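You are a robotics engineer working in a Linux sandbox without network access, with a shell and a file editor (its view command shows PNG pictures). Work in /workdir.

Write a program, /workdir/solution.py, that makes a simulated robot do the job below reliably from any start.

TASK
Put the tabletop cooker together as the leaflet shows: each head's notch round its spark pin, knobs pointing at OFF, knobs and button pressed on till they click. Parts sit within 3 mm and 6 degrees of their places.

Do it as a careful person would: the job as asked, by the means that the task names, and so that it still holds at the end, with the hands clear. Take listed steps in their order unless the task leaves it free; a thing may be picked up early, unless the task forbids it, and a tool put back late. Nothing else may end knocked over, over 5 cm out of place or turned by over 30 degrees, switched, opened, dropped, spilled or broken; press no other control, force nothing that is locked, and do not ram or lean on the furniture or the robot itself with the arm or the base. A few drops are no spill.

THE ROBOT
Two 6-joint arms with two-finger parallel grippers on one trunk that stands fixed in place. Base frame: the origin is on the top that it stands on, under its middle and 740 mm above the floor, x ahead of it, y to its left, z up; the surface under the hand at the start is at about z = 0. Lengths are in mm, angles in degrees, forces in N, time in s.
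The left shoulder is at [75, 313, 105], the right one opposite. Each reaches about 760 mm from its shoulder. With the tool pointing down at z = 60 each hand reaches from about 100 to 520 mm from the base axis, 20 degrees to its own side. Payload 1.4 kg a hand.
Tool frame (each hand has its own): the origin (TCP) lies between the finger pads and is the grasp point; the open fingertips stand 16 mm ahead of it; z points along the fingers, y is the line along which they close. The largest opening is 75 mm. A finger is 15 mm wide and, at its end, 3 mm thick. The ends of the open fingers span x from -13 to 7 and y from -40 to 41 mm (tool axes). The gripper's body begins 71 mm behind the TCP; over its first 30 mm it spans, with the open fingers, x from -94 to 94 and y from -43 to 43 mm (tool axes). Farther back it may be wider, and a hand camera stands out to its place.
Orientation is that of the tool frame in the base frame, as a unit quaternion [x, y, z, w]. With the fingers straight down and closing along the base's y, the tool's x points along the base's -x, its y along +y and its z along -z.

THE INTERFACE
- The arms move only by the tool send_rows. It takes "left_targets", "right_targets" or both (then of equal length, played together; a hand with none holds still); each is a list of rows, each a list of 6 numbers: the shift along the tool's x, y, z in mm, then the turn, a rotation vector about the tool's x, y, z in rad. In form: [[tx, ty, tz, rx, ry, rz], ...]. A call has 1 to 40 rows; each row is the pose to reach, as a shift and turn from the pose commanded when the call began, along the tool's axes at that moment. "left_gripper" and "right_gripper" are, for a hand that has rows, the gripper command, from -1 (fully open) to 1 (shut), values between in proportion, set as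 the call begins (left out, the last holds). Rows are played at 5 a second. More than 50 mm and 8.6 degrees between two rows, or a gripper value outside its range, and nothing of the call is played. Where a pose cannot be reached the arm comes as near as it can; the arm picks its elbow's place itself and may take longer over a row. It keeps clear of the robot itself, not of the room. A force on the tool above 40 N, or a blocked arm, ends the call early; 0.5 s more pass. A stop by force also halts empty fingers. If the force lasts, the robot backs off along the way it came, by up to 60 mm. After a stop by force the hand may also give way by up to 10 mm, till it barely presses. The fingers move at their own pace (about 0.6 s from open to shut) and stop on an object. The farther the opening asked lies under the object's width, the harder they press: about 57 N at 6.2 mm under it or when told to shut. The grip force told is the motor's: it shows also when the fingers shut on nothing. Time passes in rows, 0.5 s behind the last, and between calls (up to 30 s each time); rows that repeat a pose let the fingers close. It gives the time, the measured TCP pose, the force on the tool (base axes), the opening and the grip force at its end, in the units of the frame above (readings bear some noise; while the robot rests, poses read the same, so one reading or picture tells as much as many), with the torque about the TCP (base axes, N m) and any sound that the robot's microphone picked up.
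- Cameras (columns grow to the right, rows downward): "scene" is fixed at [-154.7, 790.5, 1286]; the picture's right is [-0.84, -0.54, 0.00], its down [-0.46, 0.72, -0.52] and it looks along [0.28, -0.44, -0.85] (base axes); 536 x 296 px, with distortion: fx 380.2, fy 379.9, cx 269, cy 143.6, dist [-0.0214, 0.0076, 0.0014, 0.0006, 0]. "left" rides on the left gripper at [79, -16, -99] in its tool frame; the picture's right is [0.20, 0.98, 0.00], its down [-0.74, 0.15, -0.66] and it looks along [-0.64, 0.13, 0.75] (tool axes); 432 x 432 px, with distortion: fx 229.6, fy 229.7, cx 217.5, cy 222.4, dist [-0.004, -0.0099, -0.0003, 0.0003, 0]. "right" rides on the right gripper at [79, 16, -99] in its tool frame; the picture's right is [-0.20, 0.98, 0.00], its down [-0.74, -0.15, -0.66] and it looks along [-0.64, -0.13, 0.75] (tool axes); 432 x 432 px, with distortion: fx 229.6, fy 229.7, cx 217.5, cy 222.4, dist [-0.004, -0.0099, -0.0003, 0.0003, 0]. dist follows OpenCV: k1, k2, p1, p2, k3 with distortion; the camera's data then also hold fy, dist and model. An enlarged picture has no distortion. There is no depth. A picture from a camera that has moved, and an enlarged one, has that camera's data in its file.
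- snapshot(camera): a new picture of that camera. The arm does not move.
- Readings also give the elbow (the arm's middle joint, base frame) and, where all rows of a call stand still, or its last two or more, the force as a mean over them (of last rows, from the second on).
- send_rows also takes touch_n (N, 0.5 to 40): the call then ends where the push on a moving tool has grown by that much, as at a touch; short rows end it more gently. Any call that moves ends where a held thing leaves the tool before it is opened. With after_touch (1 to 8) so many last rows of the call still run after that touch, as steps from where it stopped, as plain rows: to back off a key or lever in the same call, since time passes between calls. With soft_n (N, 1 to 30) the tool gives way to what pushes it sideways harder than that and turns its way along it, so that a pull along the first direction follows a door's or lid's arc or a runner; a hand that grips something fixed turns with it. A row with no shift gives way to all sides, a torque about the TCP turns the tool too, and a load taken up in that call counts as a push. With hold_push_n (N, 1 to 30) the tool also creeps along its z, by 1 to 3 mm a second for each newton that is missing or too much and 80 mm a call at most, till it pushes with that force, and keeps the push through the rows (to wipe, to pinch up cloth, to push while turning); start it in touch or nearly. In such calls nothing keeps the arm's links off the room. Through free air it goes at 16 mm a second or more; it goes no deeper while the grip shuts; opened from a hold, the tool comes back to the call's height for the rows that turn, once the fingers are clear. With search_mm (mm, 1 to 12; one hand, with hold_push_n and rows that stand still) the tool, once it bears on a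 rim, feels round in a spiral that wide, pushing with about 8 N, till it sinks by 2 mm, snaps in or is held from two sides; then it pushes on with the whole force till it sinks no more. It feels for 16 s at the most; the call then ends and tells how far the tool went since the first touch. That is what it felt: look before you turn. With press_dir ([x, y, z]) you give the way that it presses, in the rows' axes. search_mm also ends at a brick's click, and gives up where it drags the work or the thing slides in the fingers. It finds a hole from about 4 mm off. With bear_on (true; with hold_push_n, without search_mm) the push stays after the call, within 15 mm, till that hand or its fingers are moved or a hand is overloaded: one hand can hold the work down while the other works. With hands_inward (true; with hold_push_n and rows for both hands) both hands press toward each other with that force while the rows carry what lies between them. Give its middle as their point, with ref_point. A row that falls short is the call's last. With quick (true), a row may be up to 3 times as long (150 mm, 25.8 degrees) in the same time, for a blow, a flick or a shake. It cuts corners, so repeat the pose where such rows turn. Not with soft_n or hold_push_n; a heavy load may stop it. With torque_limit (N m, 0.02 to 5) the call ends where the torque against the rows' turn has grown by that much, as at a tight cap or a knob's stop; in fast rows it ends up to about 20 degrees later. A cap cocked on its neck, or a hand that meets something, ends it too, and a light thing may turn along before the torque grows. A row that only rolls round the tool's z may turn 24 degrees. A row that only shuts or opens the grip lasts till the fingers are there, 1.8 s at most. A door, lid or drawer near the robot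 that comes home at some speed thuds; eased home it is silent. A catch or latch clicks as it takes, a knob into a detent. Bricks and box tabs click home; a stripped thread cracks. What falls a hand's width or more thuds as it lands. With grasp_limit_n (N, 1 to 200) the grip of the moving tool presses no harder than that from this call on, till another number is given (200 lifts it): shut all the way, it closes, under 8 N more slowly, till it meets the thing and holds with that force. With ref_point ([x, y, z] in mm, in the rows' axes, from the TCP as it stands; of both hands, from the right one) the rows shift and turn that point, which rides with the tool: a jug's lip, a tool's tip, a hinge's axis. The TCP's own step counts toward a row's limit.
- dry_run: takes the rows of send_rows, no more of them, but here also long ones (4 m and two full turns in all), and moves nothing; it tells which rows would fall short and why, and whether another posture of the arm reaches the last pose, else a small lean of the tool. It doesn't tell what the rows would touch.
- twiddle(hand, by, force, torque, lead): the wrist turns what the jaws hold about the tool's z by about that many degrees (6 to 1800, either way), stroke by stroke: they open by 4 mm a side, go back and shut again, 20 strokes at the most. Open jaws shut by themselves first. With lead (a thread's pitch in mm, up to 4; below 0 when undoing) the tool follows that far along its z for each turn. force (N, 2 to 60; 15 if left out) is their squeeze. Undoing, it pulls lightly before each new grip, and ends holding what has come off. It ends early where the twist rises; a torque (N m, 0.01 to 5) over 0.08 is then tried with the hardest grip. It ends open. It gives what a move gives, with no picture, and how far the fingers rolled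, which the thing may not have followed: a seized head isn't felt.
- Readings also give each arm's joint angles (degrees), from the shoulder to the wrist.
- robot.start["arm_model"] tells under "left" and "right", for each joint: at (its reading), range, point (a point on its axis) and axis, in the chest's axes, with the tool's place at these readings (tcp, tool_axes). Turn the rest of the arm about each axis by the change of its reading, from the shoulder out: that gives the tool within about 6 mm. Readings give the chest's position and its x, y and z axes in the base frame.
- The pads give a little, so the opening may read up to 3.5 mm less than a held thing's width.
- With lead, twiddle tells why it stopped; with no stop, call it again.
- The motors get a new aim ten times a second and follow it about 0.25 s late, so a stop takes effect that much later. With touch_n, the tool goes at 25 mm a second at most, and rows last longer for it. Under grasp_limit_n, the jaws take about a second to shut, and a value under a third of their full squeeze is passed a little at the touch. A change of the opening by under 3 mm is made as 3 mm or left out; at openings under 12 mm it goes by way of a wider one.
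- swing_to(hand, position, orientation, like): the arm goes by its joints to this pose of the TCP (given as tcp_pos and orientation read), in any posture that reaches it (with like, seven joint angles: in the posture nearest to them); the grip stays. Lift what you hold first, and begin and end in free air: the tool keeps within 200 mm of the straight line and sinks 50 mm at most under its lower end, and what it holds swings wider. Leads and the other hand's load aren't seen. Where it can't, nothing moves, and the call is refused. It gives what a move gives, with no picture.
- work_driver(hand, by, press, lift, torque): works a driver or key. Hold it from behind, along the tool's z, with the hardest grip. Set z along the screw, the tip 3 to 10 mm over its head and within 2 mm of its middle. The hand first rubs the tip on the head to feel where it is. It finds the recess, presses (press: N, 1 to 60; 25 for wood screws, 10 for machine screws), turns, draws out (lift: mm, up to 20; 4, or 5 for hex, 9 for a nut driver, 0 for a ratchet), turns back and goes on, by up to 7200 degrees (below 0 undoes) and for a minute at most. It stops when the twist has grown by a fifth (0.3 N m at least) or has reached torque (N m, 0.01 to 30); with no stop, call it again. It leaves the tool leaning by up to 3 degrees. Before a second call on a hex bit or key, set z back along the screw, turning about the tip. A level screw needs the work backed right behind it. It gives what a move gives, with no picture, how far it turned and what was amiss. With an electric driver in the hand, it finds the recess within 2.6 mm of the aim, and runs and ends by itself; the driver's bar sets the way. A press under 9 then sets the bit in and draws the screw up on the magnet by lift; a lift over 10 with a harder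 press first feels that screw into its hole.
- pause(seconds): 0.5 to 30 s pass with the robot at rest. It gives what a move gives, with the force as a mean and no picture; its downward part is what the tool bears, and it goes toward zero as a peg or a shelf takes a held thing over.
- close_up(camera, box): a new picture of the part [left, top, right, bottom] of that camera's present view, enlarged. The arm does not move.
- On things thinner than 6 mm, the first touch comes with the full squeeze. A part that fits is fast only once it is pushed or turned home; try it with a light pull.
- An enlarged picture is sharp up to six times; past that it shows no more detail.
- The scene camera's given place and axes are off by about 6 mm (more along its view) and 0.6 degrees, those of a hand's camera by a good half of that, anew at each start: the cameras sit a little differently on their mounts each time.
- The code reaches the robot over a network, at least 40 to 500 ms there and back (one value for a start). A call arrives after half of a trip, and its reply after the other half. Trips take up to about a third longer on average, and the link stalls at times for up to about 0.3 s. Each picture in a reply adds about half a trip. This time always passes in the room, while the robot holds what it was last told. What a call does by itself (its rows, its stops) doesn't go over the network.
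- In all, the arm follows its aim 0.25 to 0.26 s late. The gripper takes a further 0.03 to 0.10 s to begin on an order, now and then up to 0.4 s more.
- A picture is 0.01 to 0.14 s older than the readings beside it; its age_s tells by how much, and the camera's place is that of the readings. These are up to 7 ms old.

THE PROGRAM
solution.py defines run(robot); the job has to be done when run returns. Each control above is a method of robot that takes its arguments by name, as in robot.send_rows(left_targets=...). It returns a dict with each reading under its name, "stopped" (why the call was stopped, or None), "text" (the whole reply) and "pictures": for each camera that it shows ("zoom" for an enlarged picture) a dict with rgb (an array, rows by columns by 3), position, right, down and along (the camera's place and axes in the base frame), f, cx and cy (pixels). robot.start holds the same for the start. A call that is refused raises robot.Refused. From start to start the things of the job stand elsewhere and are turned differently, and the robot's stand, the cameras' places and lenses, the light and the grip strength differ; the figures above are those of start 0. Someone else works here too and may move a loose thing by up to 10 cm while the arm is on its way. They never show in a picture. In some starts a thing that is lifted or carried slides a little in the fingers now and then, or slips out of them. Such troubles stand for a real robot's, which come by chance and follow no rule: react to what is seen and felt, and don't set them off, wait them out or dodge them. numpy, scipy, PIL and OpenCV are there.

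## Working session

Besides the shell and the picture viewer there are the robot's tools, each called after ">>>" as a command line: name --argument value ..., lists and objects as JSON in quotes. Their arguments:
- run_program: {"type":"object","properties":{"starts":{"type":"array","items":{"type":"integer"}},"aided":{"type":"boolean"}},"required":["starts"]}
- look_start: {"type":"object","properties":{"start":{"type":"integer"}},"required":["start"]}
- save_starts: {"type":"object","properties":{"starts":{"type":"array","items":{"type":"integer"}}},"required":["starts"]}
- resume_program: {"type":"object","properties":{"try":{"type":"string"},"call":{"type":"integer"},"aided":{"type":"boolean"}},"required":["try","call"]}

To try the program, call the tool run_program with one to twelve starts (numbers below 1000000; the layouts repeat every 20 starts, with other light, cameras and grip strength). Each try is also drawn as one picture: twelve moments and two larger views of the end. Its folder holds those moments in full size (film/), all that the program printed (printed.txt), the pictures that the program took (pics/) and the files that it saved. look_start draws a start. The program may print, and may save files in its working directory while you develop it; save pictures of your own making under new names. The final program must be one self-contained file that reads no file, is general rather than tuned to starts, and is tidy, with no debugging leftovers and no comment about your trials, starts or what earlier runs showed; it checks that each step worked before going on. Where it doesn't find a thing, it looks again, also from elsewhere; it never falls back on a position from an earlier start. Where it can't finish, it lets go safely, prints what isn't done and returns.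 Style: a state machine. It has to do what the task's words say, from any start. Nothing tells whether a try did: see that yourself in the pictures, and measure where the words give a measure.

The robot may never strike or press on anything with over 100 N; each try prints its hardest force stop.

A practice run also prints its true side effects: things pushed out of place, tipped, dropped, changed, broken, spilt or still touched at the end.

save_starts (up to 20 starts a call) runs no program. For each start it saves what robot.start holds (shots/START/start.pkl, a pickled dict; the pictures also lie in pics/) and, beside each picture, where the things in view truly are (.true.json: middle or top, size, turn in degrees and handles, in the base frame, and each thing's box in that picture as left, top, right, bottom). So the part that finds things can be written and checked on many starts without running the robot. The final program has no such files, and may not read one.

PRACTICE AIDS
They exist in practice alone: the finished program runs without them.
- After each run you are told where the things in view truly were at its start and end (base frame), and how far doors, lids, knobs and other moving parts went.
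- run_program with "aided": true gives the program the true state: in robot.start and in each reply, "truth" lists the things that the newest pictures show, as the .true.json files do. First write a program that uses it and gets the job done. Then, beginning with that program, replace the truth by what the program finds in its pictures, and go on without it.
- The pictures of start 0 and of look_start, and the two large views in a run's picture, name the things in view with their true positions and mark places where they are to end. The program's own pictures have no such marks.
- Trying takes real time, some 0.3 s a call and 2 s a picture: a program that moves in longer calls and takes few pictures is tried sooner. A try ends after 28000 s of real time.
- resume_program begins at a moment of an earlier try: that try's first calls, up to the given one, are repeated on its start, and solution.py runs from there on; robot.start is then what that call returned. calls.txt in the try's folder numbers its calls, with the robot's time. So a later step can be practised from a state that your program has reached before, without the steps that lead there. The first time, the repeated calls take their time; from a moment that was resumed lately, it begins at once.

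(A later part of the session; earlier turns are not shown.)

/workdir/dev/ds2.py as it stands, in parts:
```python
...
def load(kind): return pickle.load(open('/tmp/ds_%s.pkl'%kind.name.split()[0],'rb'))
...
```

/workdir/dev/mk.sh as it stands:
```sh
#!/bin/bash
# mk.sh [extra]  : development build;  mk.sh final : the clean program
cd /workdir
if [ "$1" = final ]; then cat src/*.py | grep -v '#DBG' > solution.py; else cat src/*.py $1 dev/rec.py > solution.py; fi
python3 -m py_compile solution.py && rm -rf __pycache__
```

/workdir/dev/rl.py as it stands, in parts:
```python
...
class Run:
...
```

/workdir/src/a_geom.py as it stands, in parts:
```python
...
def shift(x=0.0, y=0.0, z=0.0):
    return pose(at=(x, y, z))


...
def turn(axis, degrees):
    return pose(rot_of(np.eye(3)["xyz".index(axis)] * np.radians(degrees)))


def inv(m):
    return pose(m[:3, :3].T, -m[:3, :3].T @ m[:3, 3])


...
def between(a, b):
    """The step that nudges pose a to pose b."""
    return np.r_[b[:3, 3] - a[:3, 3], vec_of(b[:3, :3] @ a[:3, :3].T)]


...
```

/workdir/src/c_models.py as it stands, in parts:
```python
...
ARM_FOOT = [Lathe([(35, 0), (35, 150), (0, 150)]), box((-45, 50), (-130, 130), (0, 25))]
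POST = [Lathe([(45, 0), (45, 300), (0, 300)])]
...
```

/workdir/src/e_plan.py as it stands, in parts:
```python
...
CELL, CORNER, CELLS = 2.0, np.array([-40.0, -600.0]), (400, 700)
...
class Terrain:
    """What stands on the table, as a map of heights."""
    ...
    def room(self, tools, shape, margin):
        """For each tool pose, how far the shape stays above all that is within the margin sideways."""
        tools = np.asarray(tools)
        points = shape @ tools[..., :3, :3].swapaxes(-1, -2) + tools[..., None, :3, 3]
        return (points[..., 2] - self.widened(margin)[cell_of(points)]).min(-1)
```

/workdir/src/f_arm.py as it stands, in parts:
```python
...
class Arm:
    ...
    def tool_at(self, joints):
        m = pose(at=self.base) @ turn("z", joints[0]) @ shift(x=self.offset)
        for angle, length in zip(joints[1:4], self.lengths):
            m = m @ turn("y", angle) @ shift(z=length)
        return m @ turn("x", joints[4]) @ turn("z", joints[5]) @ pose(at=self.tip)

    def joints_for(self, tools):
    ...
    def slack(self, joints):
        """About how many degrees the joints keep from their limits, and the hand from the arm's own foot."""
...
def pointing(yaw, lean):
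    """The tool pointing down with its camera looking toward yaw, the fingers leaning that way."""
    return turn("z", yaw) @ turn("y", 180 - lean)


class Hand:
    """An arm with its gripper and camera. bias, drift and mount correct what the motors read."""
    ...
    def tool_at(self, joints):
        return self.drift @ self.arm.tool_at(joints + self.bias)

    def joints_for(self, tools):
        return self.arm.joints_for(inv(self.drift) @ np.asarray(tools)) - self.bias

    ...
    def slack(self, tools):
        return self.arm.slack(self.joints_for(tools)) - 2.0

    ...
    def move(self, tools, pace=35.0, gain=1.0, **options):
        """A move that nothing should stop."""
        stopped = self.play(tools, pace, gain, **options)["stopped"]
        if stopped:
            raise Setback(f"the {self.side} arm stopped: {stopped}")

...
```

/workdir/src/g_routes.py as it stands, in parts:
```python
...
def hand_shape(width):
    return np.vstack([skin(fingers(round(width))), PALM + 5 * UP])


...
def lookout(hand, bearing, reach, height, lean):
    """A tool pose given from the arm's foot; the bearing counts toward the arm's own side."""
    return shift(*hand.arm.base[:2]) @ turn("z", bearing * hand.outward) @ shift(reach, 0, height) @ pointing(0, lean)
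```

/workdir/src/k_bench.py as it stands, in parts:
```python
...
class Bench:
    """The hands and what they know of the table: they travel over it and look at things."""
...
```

View /workdir/dev/m.png

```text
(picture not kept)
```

View /workdir/shots/12/pics/000_scene.png

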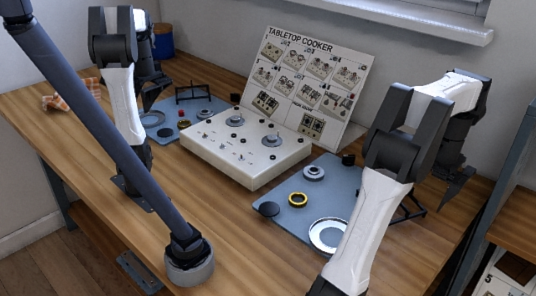

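```bash
cd /workdir/dev; export OMP_NUM_THREADS=1 OPENBLAS_NUM_THREADS=1; python3 - <<'EOF'
from rl import *
R=Run(15)
for n in range(329,336):
    c=R.C[n]
    if c[0]=='send_rows': print(n,c[2]['left_tcp_pos'],c[2]['left_joint angles'],np.round(c[1]['left_targets'][-1][:3]),[l[:150] for l in c[2]['text'].split('\n') if not l.startswith(('left_','right_','time','chest'))])
EOF
```

```text
329 [202.7, 401.6, 59.7] [-64.8, -32.9, 0.0, 147.0, 59.1, 74.9, 92.2] [301. 139.  75.] ["left joints allow a turn about the tool's z of: [110.0, -10.0]"]
330 [205.0, 401.4, 48.9] [-64.0, -31.4, 0.0, 149.0, 55.9, 74.8, 92.7] [-0.  0. 12.] ["left joints allow a turn about the tool's z of: [110.0, -10.0]"]
332 [208.8, 403.2, 41.8] [-63.6, -29.4, 0.0, 149.9, 53.2, 74.3, 93.6] [ 1. -3.  9.] ["left joints allow a turn about the tool's z of: [110.0, -20.0]"]
333 [209.0, 403.4, 40.5] [-63.6, -29.3, 0.0, 150.2, 52.9, 74.3, 93.6] [ 0. -2. 25.] ["left hand out of reach, approached as far as the arm can: row 1 (row 1: the arm would meet the robot's body; short by 7.0 mm and 0.0 degrees)", "left joints allow a turn about the tool's z of: [110.0, -20.0]"]
334 [209.3, 403.1, 40.5] [-63.4, -29.2, 0.0, 150.1, 52.9, 74.3, 93.9] [ 1. -1. 17.] ["left hand out of reach, approached as far as the arm can: row 1 (row 1: the arm would meet the robot's body; short by 9.0 mm and 0.0 degrees)", "left joints allow a turn about the tool's z of: [110.0, -20.0]"]
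335 [209.3, 403.1, 40.5] [-63.4, -29.2, 0.0, 150.1, 52.9, 74.3, 93.9] [ 0. -1. 17.] ["left hand out of reach, approached as far as the arm can: row 1 (row 1: the arm would meet the robot's body; short by 9.0 mm and 0.0 degrees)", "left joints allow a turn about the tool's z of: [110.0, -20.0]"]
```

```bash
cd /workdir/dev; cat > t4.py <<'EOF'


def run(robot):
    rng = np.random.default_rng(0); out = []
    hands = [Hand(robot, s) for s in ('left', 'right')]
    for hand in hands: hand.move([lookout(hand, 0, 330, 160, 10)], width=66)
    for i in range(700):
        hand = hands[i % 2]
        bearing, z, lean, sway, roll = rng.uniform([-60, 12, -30, -30, -115], [65, 70, 35, 30, 115])
        rs = list(range(330, 50, -10))
        tools = [shift(*hand.arm.base[:2]) @ turn('z', bearing * hand.outward) @ shift(r, 0, z) @ pointing(0, lean) @ turn('x', sway) @ turn('z', roll) for r in rs]
        j = hand.joints_for(tools); ok = np.cumprod(((j > hand.arm.limits[:, 0]) & (j < hand.arm.limits[:, 1])).all(1))
        tools = [t for t, k in zip(tools, ok) if k]
        if not tools: continue
        rows = [between(np.eye(4), inv(hand.tool_at(hand.aim)) @ t).tolist() for t in tools]
        r = robot.dry_run(**{hand.side + '_targets': rows})
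        out.append((hand.side, tools, r['text']))
    pickle.dump(out, open('probe.pkl', 'wb'))
EOF
./mk.sh dev/t4.py
```

```text
(no output)
```

>>> run_program --starts '[15]' --aided true

```text
start 15: the program ran to its end; ended at 86 s after 605 calls; force stops 0; side effects: none; picture: runs/016_start15/film.png
truly, at the start (base frame, mm): tabletop cooker middle [337.0, 191.0, 41.0], turned -90.0 degrees; drip ring middle [240.0, 565.0, 16.0], turned 104.0 degrees; burner head middle [413.0, 412.0, 20.0], turned -115.0 degrees; flame ring middle [333.0, 412.0, 17.0], turned -90.0 degrees; burner lid middle [206.0, 424.0, 13.0], turned -50.0 degrees; pan support middle [454.0, 625.0, 28.0], turned -103.0 degrees; drip ring middle [270.0, -262.0, 15.0], turned -16.0 degrees; burner head middle [413.0, -52.0, 20.0], turned -65.0 degrees; flame ring middle [297.0, -37.0, 17.0], turned -16.0 degrees; burner lid middle [205.0, -32.0, 13.0], turned 94.0 degrees; pan support middle [523.0, -190.0, 28.0], turned -84.0 degrees; cooker knob middle [547.0, 430.0, 19.0], turned 81.0 degrees; cooker knob middle [504.0, -74.0, 24.0], turned 104.0 degrees; spark button middle [307.0, 466.0, 19.0], turned 25.0 degrees; drying board middle [373.0, -135.0, 5.0], turned -90.0 degrees; drying board middle [373.0, 495.0, 5.0], turned -90.0 degrees
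truly, at the end (base frame, mm): tabletop cooker middle [337.0, 191.0, 41.0], turned -90.0 degrees; drip ring middle [240.0, 565.0, 16.0], turned 104.0 degrees; burner head middle [413.0, 412.0, 20.0], turned -115.0 degrees; flame ring middle [333.0, 412.0, 17.0], turned -90.0 degrees; burner lid middle [206.0, 424.0, 13.0], turned -50.0 degrees; pan support middle [454.0, 625.0, 28.0], turned -103.0 degrees; drip ring middle [270.0, -262.0, 15.0], turned -16.0 degrees; burner head middle [413.0, -52.0, 20.0], turned -65.0 degrees; flame ring middle [297.0, -37.0, 17.0], turned -16.0 degrees; burner lid middle [205.0, -32.0, 13.0], turned 94.0 degrees; pan support middle [523.0, -190.0, 28.0], turned -84.0 degrees; cooker knob middle [504.0, -74.0, 24.0], turned 104.0 degrees; spark button middle [307.0, 466.0, 19.0], turned 25.0 degrees; drying board middle [373.0, -135.0, 5.0], turned -90.0 degrees; drying board middle [373.0, 495.0, 5.0], turned -90.0 degrees; cooker leaflet middle [643.0, 180.0, 133.0], turned -90.0 degrees
```

```bash
cd /workdir/dev; ./mk.sh; export OMP_NUM_THREADS=1 OPENBLAS_NUM_THREADS=1; cat > pr3.py <<'EOF'
from rl import *
import re
R=Run('015_start15'); H={h.side:h for h in Bench(R).hands}
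P=pickle.load(open('/workdir/runs/016_start15/probe.pkl','rb')); B=[];OK=[]
T=Terrain([(POST,np.eye(4))]+[(ARM_FOOT,shift(*h.arm.base[:2])) for h in H.values()],np.full(CELLS,-99.))
for side,tools,t in P:
    m=re.search(r'\(row (\d+): (.*?); short by ([\d.]+)',t); h=H[side]; n=int(m[1])-1 if m else len(tools)
    OK+=[(side,x) for x in tools[:max(0,n-1)]]
    if m and 'body' in m[2] and n>0: B.append((side,tools[n],float(m[3])))
if __name__=='__main__':
  S=np.array([H[s].slack(t) for s,t,_ in B]); print(len(B),np.percentile(S,[5,25,50,75,90,100]))
  for s,t,d in sorted(B,key=lambda b:-H[b[0]].slack(b[1])):
    h=H[s]
    if h.slack(t)>3 and T.room(t,hand_shape(66),2)>0: print(s[0],h.joints_for(t).round().astype(int),t[:3,3].round(),round(float(h.slack(t))),d)
EOF
python3 pr3.py | head -50
```

```text
501 [-43.52 -18.32  -8.54  -1.15   4.35  22.62]
l [ 83   1 127  77  17 -59] [159. 399.  23.] 23 8.0
l [-74 -12 129  76 -22  69] [190. 207.  43.] 20 6.0
r [-73 -11 127  79  -3  88] [ 147. -409.   23.] 19 4.0
r [ 78 -10 122  81   4 -40] [ 125. -187.   49.] 19 8.0
r [-55 -10 125  83  10  66] [ 132. -383.   30.] 16 11.0
l [-54 -13 123  85  13  71] [134. 205.  44.] 14 9.0
r [-66 -18 126  75   6  39] [ 123. -414.   38.] 13 5.0
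r [ 91   4 119  87  15 -57] [ 135. -181.   46.] 13 6.0
r [-85 -20 131  74 -12  69] [ 147. -422.   37.] 13 5.0
r [-57  -3 117  87  15  66] [ 128. -411.   43.] 13 4.0
l [-33 -28 127  83  27  59] [132. 204.  59.] 11 6.0
l [ 21 -11 126  85  11  55] [143. 336.  37.] 11 5.0
l [ 97  -4 123  84  18 -53] [130. 422.  53.] 11 6.0
r [-52 -30 131  75  18  51] [ 124. -413.   42.] 10 5.0
r [-64 -14 127  85 -15  34] [ 159. -348.   57.] 9 4.0
l [-42  -9 125  87 -10 -90] [132. 217.  30.] 8 6.0
l [ -8 -15 126  84 -10 -59] [158. 277.  39.] 8 4.0
r [-86 -32 131  73  -6  47] [ 119. -427.   51.] 8 4.0
r [-61 -12 128  84 -23 -70] [ 129. -372.   29.] 8 4.0
l [ 73   3 121  85  16 -16] [143. 373.  46.] 7 5.0
l [ 10   1 124  78  -1  26] [153. 338.  18.] 7 6.0
r [ 18 -16 123  93 -19 -60] [ 138. -255.   64.] 7 4.0
r [  5 -25 126  86  -7 -45] [ 160. -303.   60.] 7 4.0
l [ -8 -16 126  86  -5 -48] [145. 271.  46.] 6 9.0
r [-31 -15 127  86  -8 -44] [ 125. -346.   44.] 5 10.0
l [ 74 -20 135  72  19 -41] [167. 375.  32.] 5 4.0
r [ 47 -17 125  87   7  59] [ 115. -216.   51.] 5 5.0
l [ 26 -24 133  75 -11 -56] [161. 343.  24.] 5 4.0
r [  2 -11 128  85  17  56] [ 140. -309.   33.] 5 7.0
l [ 39 -29 134  75  17  54] [155. 357.  27.] 5 4.0
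l [-95 -36 137  69 -20  47] [136. 171.  51.] 4 5.0
l [  6 -20 132  78  -4  41] [147. 349.  31.] 4 10.0
l [ -58  -32  138   70  -19 -104] [153. 182.  14.] 4 10.0
l [ 52   2 130  78  13 -56] [168. 321.  14.] 3 4.0
r [ 40  -6 130  80  15 -34] [ 160. -304.   31.] 3 7.0
l [-49 -37 140  61 -26 -53] [186. 218.  20.] 3 5.0
l [ 46 -16 126  88  12  58] [121. 366.  48.] 3 10.0
r [ 28 -31 135  74  -5 -46] [ 164. -263.   28.] 3 8.0
```

```bash
cd /workdir; ls; ls dev src runs | head -120; wc -l src/*.py; cat dev/mk.sh
```

```text
dev
pics
runs
shots
solution.py
src
start0
dev:
an1.py
an2.py
an3.py
base0.py
cal1.py
cal2.py
cal3.py
ck.pkl
d0.pkl
d10.pkl
d12.pkl
d13.pkl
d16.pkl
d2.pkl
d24.pkl
d25.pkl
d31.pkl
d39.pkl
d47.pkl
data.py
det.py
ds1.py
ds2.py
ds3.py
ds4.py
ed.py
ex1.pkl
ex1.py
fing.pkl
fit_cooker.py
fit_finger.py
fit_parts.py
fitlab.py
lab.py
lay.py
lg.py
lid.pkl
lid1.py
lid2.py
lid3.py
lid4.py
lid5.py
lid6.py
m.png
mk.sh
mont.py
p1.py
p2.py
p3.py
pr1.py
pr2.py
pr3.py
prof.py
rec.py
rect.py
rl.py
scenes_a.png
sight.pkl
st.py
t1.py
t2.py
t3.py
t4.py
v.sh
x1.py

runs:
002_start1
003_start1
004_start1
004_start4
005_start19
005_start2
006_start8
007_start0
007_start12
008_start10
008_start13
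008_start16
008_start2
008_start24
008_start25
008_start31
008_start35
008_start39
008_start47
009_start0
009_start1
010_start17
010_start2
011_start1
011_start17
011_start2
012_start0
012_start1
012_start10
012_start12
012_start13
012_start4
013_start14
013_start20
013_start3
013_start5
013_start6
013_start7
014_start6
015_start11
015_start15
015_start18
015_start26
015_start28
015_start36
015_start59
015_start9
016_start15

src:
a_geom.py
b_solids.py
   83 src/a_geom.py
  127 src/b_solids.py
   84 src/c_models.py
  192 src/d_vision.py
   84 src/e_plan.py
  177 src/f_arm.py
   60 src/g_routes.py
   38 src/h_calib.py
  133 src/i_find.py
  120 src/j_moves.py
  110 src/k_bench.py
  316 src/l_job.py
 1524 total
#!/bin/bash
# mk.sh [extra]  : development build;  mk.sh final : the clean program
cd /workdir
if [ "$1" = final ]; then cat src/*.py | grep -v '#DBG' > solution.py; else cat src/*.py $1 dev/rec.py > solution.py; fi
python3 -m py_compile solution.py && rm -rf __pycache__
```

```bash
cd /workdir; cat src/a_geom.py src/b_solids.py src/c_models.py
```

```text
import collections
import enum
import functools
import itertools

import cv2
import numpy as np
from scipy.optimize import least_squares
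from scipy.spatial import ConvexHull
from scipy.spatial.transform import Rotation

cv2.setNumThreads(1)

# ---------------------------------------------------------------- geometry
# Poses are 4 x 4 matrices in mm; angles are degrees, rotation vectors radians.

UP = np.array([0.0, 0.0, 1.0])
norm = np.linalg.norm


def pose(rot=None, at=(0, 0, 0)):
    m = np.eye(4)
    if rot is not None:
        m[:3, :3] = rot
    m[:3, 3] = at
    return m


def shift(x=0.0, y=0.0, z=0.0):
    return pose(at=(x, y, z))


def rot_of(vec):
    return cv2.Rodrigues(np.array(vec, float))[0]


def vec_of(rot):
    return Rotation.from_matrix(rot[:3, :3]).as_rotvec()


def turn(axis, degrees):
    return pose(rot_of(np.eye(3)["xyz".index(axis)] * np.radians(degrees)))


def inv(m):
    return pose(m[:3, :3].T, -m[:3, :3].T @ m[:3, 3])


def apply(m, points):
    return np.asarray(points, float) @ m[:3, :3].T + m[:3, 3]


def unit(v):
    return v / np.maximum(norm(v, axis=-1, keepdims=True), 1e-9)


def nudge(m, step):
    """The pose m shifted by step[:3] and turned by step[3:] about its own origin (outer axes)."""
    return pose(rot_of(step[3:]) @ m[:3, :3], m[:3, 3] + step[:3])


def between(a, b):
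    """The step that nudges pose a to pose b."""
    return np.r_[b[:3, 3] - a[:3, 3], vec_of(b[:3, :3] @ a[:3, :3].T)]


def yaw_of(m):
    return np.degrees(np.arctan2(m[1, 0] - m[0, 1], m[0, 0] + m[1, 1]))


def tilt_of(m):
    return np.degrees(np.arccos(np.clip(m[2, 2], -1, 1)))


def wrap(degrees, period=360.0):
    return (degrees + period / 2) % period - period / 2


def spread(mm, degrees):
    """Six standard deviations of a pose; each argument is one number or one for each axis."""
    return np.r_[np.ones(3) * mm, np.radians(np.ones(3) * degrees)]


# ---------------------------------------------------------------- solids
# A solid lists points and tangents on its edges, and tells how far rays go before they meet it.


def segments(ends, pitch):
    points, tangents = [], []
    for a, b in np.array(ends, float):
        n = max(2, int(round(norm(b - a) / pitch)))
        points.append(a + (b - a) * ((np.arange(n) + 0.5) / n)[:, None])
        tangents.append(np.tile(unit(b - a), (n, 1)))
    return np.vstack(points), np.vstack(tangents)


class Lathe:
    """A body of revolution about an upright axis; the profile lists (radius, height)."""

    def __init__(self, profile, at=(0, 0), count=48, dark=False, plain=(), notch=None):
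        self.profile, self.at, self.dark = np.array(profile, float), np.r_[at, 0.0], dark
        angle = (np.arange(count) + 0.5) * 2 * np.pi / count
        ring = np.c_[np.cos(angle), np.sin(angle), 0 * angle]
        rims = [(r, z) for i, (r, z) in enumerate(self.profile) if r > 0 and i not in plain]
        points = np.vstack([ring * r + UP * z for r, z in rims])
        keep = np.ones(len(points), bool)
        if notch:
            keep = (points[:, 0] < notch[0]) | (abs(points[:, 1]) > notch[1])
        self.points = points[keep] + self.at
        self.tangents = np.tile(np.cross(UP, ring), (len(rims), 1))[keep]
        self.walls = [(a[0], a[1], b[1]) for a, b in zip(self.profile, self.profile[1:])
                      if a[0] == b[0] > 0 and b[1] - a[1] > 3.2]
        low, high = self.profile[:, 1].min(), self.profile[:, 1].max()
        self.middle = self.at + UP * (low + high) / 2
        self.radius = np.hypot(self.profile[:, 0].max(), (high - low) / 2)

    def edges(self, eye):
        points, tangents = [self.points], [self.tangents]
        x, y, _ = eye - self.at
        for (r, low, high), side in itertools.product(self.walls, (-1, 1)):
            angle = np.arctan2(y, x) + side * np.arccos(min(1.0, r / max(np.hypot(x, y), 1e-6)))
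            foot = self.at + [r * np.cos(angle), r * np.sin(angle), 0]
            points.append(foot + np.outer(low + (high - low) * np.array([0.2, 0.5, 0.8]), UP))
            tangents.append(np.tile(UP, (3, 1)))
        return np.vstack(points), np.vstack(tangents)

    def hit(self, eye, rays):
        o = eye - self.at
        (r0, z0), (r1, z1) = self.profile[:-1].T[:, :, None], self.profile[1:].T[:, :, None]
        dd, od, oo = (rays[:, :2] ** 2).sum(1), rays[:, :2] @ o[:2], o[:2] @ o[:2]
        dz, flat = rays[:, 2], z0 == z1
        with np.errstate(all="ignore"):
            t = (z0 - o[2]) / dz
            r = np.sqrt(oo + t * (2 * od + t * dd))
            best = np.where(flat & ((r - r0) * (r - r1) <= 0) & (t > 0), t, np.inf)
            slope = (r1 - r0) / (z1 - z0)
            base = r0 + slope * (o[2] - z0)
            a, b, c = dd - (slope * dz) ** 2, od - base * slope * dz, oo - base ** 2
            root = np.sqrt(b * b - a * c)
            for t in ((-b - root) / a, (-b + root) / a):
                z = o[2] + t * dz
                best = np.where(((z - z0) * (z - z1) <= 0) & (t > 0) & (t < best), t, best)
        return best.min(0)


class Block:
    """A convex body, given by its corners."""

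    def __init__(self, corners, pitch=4.0, dark=False):
        self.corners, self.dark = np.array(corners, float), dark
        hull = ConvexHull(self.corners)
        self.planes = np.unique(hull.equations.round(6), axis=0)
        ends = sorted({tuple(sorted(set(hull.simplices[i]) & set(hull.simplices[j])))
                       for i, near in enumerate(hull.neighbors) for j in near
                       if hull.equations[i, :3] @ hull.equations[j, :3] < 0.9999})
        self.points, self.tangents = segments(self.corners[np.array(ends)], pitch)
        self.middle = self.corners.mean(0)
        self.radius = norm(self.corners - self.middle, axis=1).max()

    def edges(self, eye):
        return self.points, self.tangents

    def hit(self, eye, rays):
        along = self.planes[:, :3] @ rays.T
        with np.errstate(all="ignore"):
            t = -(self.planes[:, :3] @ eye + self.planes[:, 3])[:, None] / along
        enter = np.where(along < 0, t, 0).max(0)
        leave = np.where(along >= 0, t, np.inf).min(0)
        return np.where(enter < leave, enter, np.inf)


class Lines:
    """A chain of edges on another solid: the mark that tells which way a part points."""

    def __init__(self, corners):
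        self.points, self.tangents = segments(list(zip(corners, corners[1:])), 1.0)
        self.dark, self.middle, self.radius = False, self.points.mean(0), 0.0

    def edges(self, eye):
        return self.points, self.tangents

    def hit(self, eye, rays):
        return np.full(len(rays), np.inf)


def box(xs, ys, zs, yaw=0.0, bevel=0.0, **style):
    corners = np.array(list(itertools.product(xs, ys, zs)), float)
    if bevel:
        inward = np.sign(corners.mean(0) - corners) * bevel
        corners = np.vstack([corners + inward * (1 - axis) for axis in np.eye(3)])
    return Block(apply(turn("z", yaw), corners), **style)


def skin(solids):
    """Points spread over the edges of the solids."""
    points = np.vstack([solid.points for solid in solids])
    return points[np.unique((points / 2).round(), axis=0, return_index=True)[1]]


def first_hit(solids, eye, rays):
    """How far each unit ray from the eye goes before it meets one of the solids."""
    best = np.full(len(rays), np.inf)
    for solid in solids:
        to = solid.middle - eye
        near = np.flatnonzero(to @ to - (rays @ to) ** 2 < solid.radius ** 2)
        if len(near):
            best[near] = np.minimum(best[near], solid.hit(eye, rays[near]))
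    return best


# ---------------------------------------------------------------- the cooker, its parts and the hand
# The cooker's origin is the middle of its top; x points to its back, the side of the spark pins and
# of OFF. A part's origin is the middle of its underside; x points along its notch or pointer.

TOP, BOARD, OPEN = 56.0, 10.0, 75.0
BURNERS, SHAFTS, STEMS = [(40, -78), (40, 78)], [(-78, -78), (-78, 78)], [(-78, 0)]
SOCKETS = [(x + dx, y + dy) for x, y in BURNERS for dx in (-58, 58) for dy in (-58, 58)]

FITTINGS = (
    [Lathe([(8.4, 0), (8.4, 4.5), (8.05, 4.85), (5.05, 4.85), (4.7, 4.5), (4.7, 0)], at, 24, dark=True)
     for at in SOCKETS]
    + [Lathe([(30.9, 0), (30.9, 1.9), (29.9, 2.9), (14.3, 2.9), (14.3, 14.7), (13.3, 15.7), (0, 15.7)], at)
       for at in BURNERS]
    + [Lathe([(2, 2.9), (2, 23.6), (1, 24.6), (0, 24.6)], (x + 26.7, y), 8) for x, y in BURNERS]
    + [Lathe([(9, 0), (9, 0.8), (3, 0.8), (3, 11.8), (2, 12.8), (0, 12.8)], at, 24) for at in SHAFTS + STEMS])
CASING = [box((-120, 120), (-160, 160), (-TOP, 0))]
LEAFLET = [Block([(x, y, z) for y in (-207, 207) for x, z in ((5, 0), (95, 270), (220, 270), (220, 0))])]
ARM_FOOT = [Lathe([(35, 0), (35, 150), (0, 150)]), box((-45, 50), (-130, 130), (0, 25))]
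POST = [Lathe([(45, 0), (45, 300), (0, 300)])]

# A way to hold a part: the point between the pads, the level that the fingertips keep above, the
# part's width there, and the yaws by which the hold may be turned round the part.
Hold = collections.namedtuple("Hold", "point tips width yaws", defaults=[range(0, 360, 15)])


class Kind:
    """A kind of part. It looks the same when turned by its period; a round one has period 0.

    It sits at the level over the cooker's top. On its way down it meets a pin or a rim at each
    of the heights over its seat that entries lists. Spare holds serve to shift it, not to seat it.
    """

    def __init__(self, name, places, level, entries, period, holds, solids, spare_holds=()):
        self.name, self.entries, self.period, self.holds, self.solids = name, entries, period, holds, solids
        self.seats = [shift(x, y, level) for x, y in places]
        self.skin = skin(solids)
        self.radius, self.height = norm(self.skin[:, :2], axis=1).max(), max(s.points[:, 2].max() for s in solids)
        self.middle, self.spare_holds = UP * self.height / 2, list(spare_holds)


DRIP_RING = Kind("drip ring", BURNERS, -0.9, (25.5, 3.8), 0, [Hold((0, y, 9), 4.5, 2.5) for y in (-53, 53)], [
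    Lathe([(54, 0), (54, 11), (52.4, 11), (52, 3), (31, 3), (31, 0)], count=72, plain=(3, 5))])
HEAD = Kind("burner head", BURNERS, 3.6, (21.7, 12.8), 360, [Hold((0, 0, 9), 3, 56, range(0, 360, 10))], [
    Lathe([(28.8, 0), (28.8, 13.3), (27.8, 14.3), (16.85, 14.3), (16.85, 19.5), (15.85, 20.5), (11.8, 20.5), (11.8, 0)],
          plain=(7,), notch=(20, 5.7)),
    Lines([(27.1, 5.7, 14.3), (21.9, 5.7, 14.3), (21.9, -5.7, 14.3), (27.1, -5.7, 14.3)])])
FLAME_RING = Kind("flame ring", BURNERS, 17.0, (7,), 0, [Hold((0, 0, 9), 3, 45)], [
    Lathe([(23.1, 0.4), (23.1, 13.7), (22.6, 14.2), (18.25, 14.2), (17.4, 13.4), (17.4, 0.7)])])
LID = Kind("lid", BURNERS, 24.9, (6.7,), 0, [Hold((0, 0, 9.5), 2.5, 52)], [
    Lathe([(0, 0), (16, 0), (16, 6.8), (24.25, 6.8), (25.3, 7.25), (25.75, 8.3), (25.75, 10.5), (25.3, 11.55),
           (24.25, 12), (0, 12)], count=108, dark=True)])
SUPPORT = Kind("pan support", BURNERS, -0.8, (5.7,), 90, [Hold((x, 0, 41), 31, 6, (0, 90, 180, 270)) for x in (-40, 42)], [
    solid for yaw in (0, 90, 180, 270) for solid in (
        box((54.3, 61.7), (-61.7, 61.7), (16.5, 24), yaw, 0.8, dark=True),
        box((54.3, 61.7), (-2.85, 2.85), (16.5, 46), yaw, 0.8, dark=True),
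        box((30.2, 61.7), (-2.85, 2.85), (36.4, 46), yaw, 0.8, dark=True),
        Lathe([(0, 0), (1.9, 0), (3.8, 1.9), (3.8, 17.5), (0, 17.5)], turn("z", yaw)[:2, :2] @ [58, 58], 12, True))])
KNOB = Kind("knob", SHAFTS, 1.5, (11.5,), 360, [Hold((0, 0, 22), 14.5, 11.5, (0, 180))], [
    Lathe([(0, 0), (17.2, 0), (17.9, 0.7), (17.9, 12.4), (17.2, 13.1), (0, 13.1)], dark=True),
    box((-18.1, 18.1), (-5.9, 5.9), (12, 27.3), bevel=1.6, dark=True, pitch=1.5),
    Lines([(17, 1.3, 27.3), (3.9, 1.3, 27.3), (3.9, -1.3, 27.3), (17, -1.3, 27.3)])],
    [Hold((0, 0, 19), 10, 35, (90, 270)), Hold((0, 0, 9), 2.5, 35)])
BUTTON = Kind("spark button", STEMS, 0.8, (12,), 0, [Hold((0, 0, 12), 5, 20)], [
    Lathe([(10, 0), (10, 16.8), (8.8, 18), (8, 18), (0, 18)], count=36)])
ORDER = [DRIP_RING, HEAD, FLAME_RING, LID, SUPPORT, KNOB, BUTTON]
STEPS = [(kind, index) for kind in ORDER for index in range(len(kind.seats))]
RESTS_ON, PUSH_FITS = {FLAME_RING: HEAD, LID: FLAME_RING}, (KNOB, BUTTON)

FINGER = [[(5.12, 0.12, 16), (5.12, 2.92, 16), (-5.61, 0.15, 16.11), (-5.61, 1.5, 16.11)],
          [(5.38, 0.61, -11.28), (5.38, 7.65, -11.28), (-18.05, 0.1, 1.75), (-18.05, 5, 1.75)],
          [(6.13, 3.74, -55), (6.13, 25.47, -55), (-67.12, 3.14, -55), (-67.12, 29.34, -55)]]
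SLIDE_RAIL = np.array(list(itertools.product((-94, 12), (-62, 62), (-100, -67))), float)
HAND_CORNERS = np.array([(75, 0, -115), (-25, 45, -75), (-25, -45, -75)])
PALM = np.array([(x, y, z) for z, front, side in ((-71, 94, 43), (-101, 122, 50))
                 for x in np.linspace(-94, front, 11) for y in np.linspace(-side, side, 5)])


@functools.lru_cache(maxsize=None)
def fingers(width, pitch=4.0):
    sections = np.array(FINGER) + [0, width / 2, 0]
    return [Block(np.vstack(pair) * [1, side, 1], pitch, dark=True)
            for side in (1, -1) for pair in zip(sections, sections[1:])]
```

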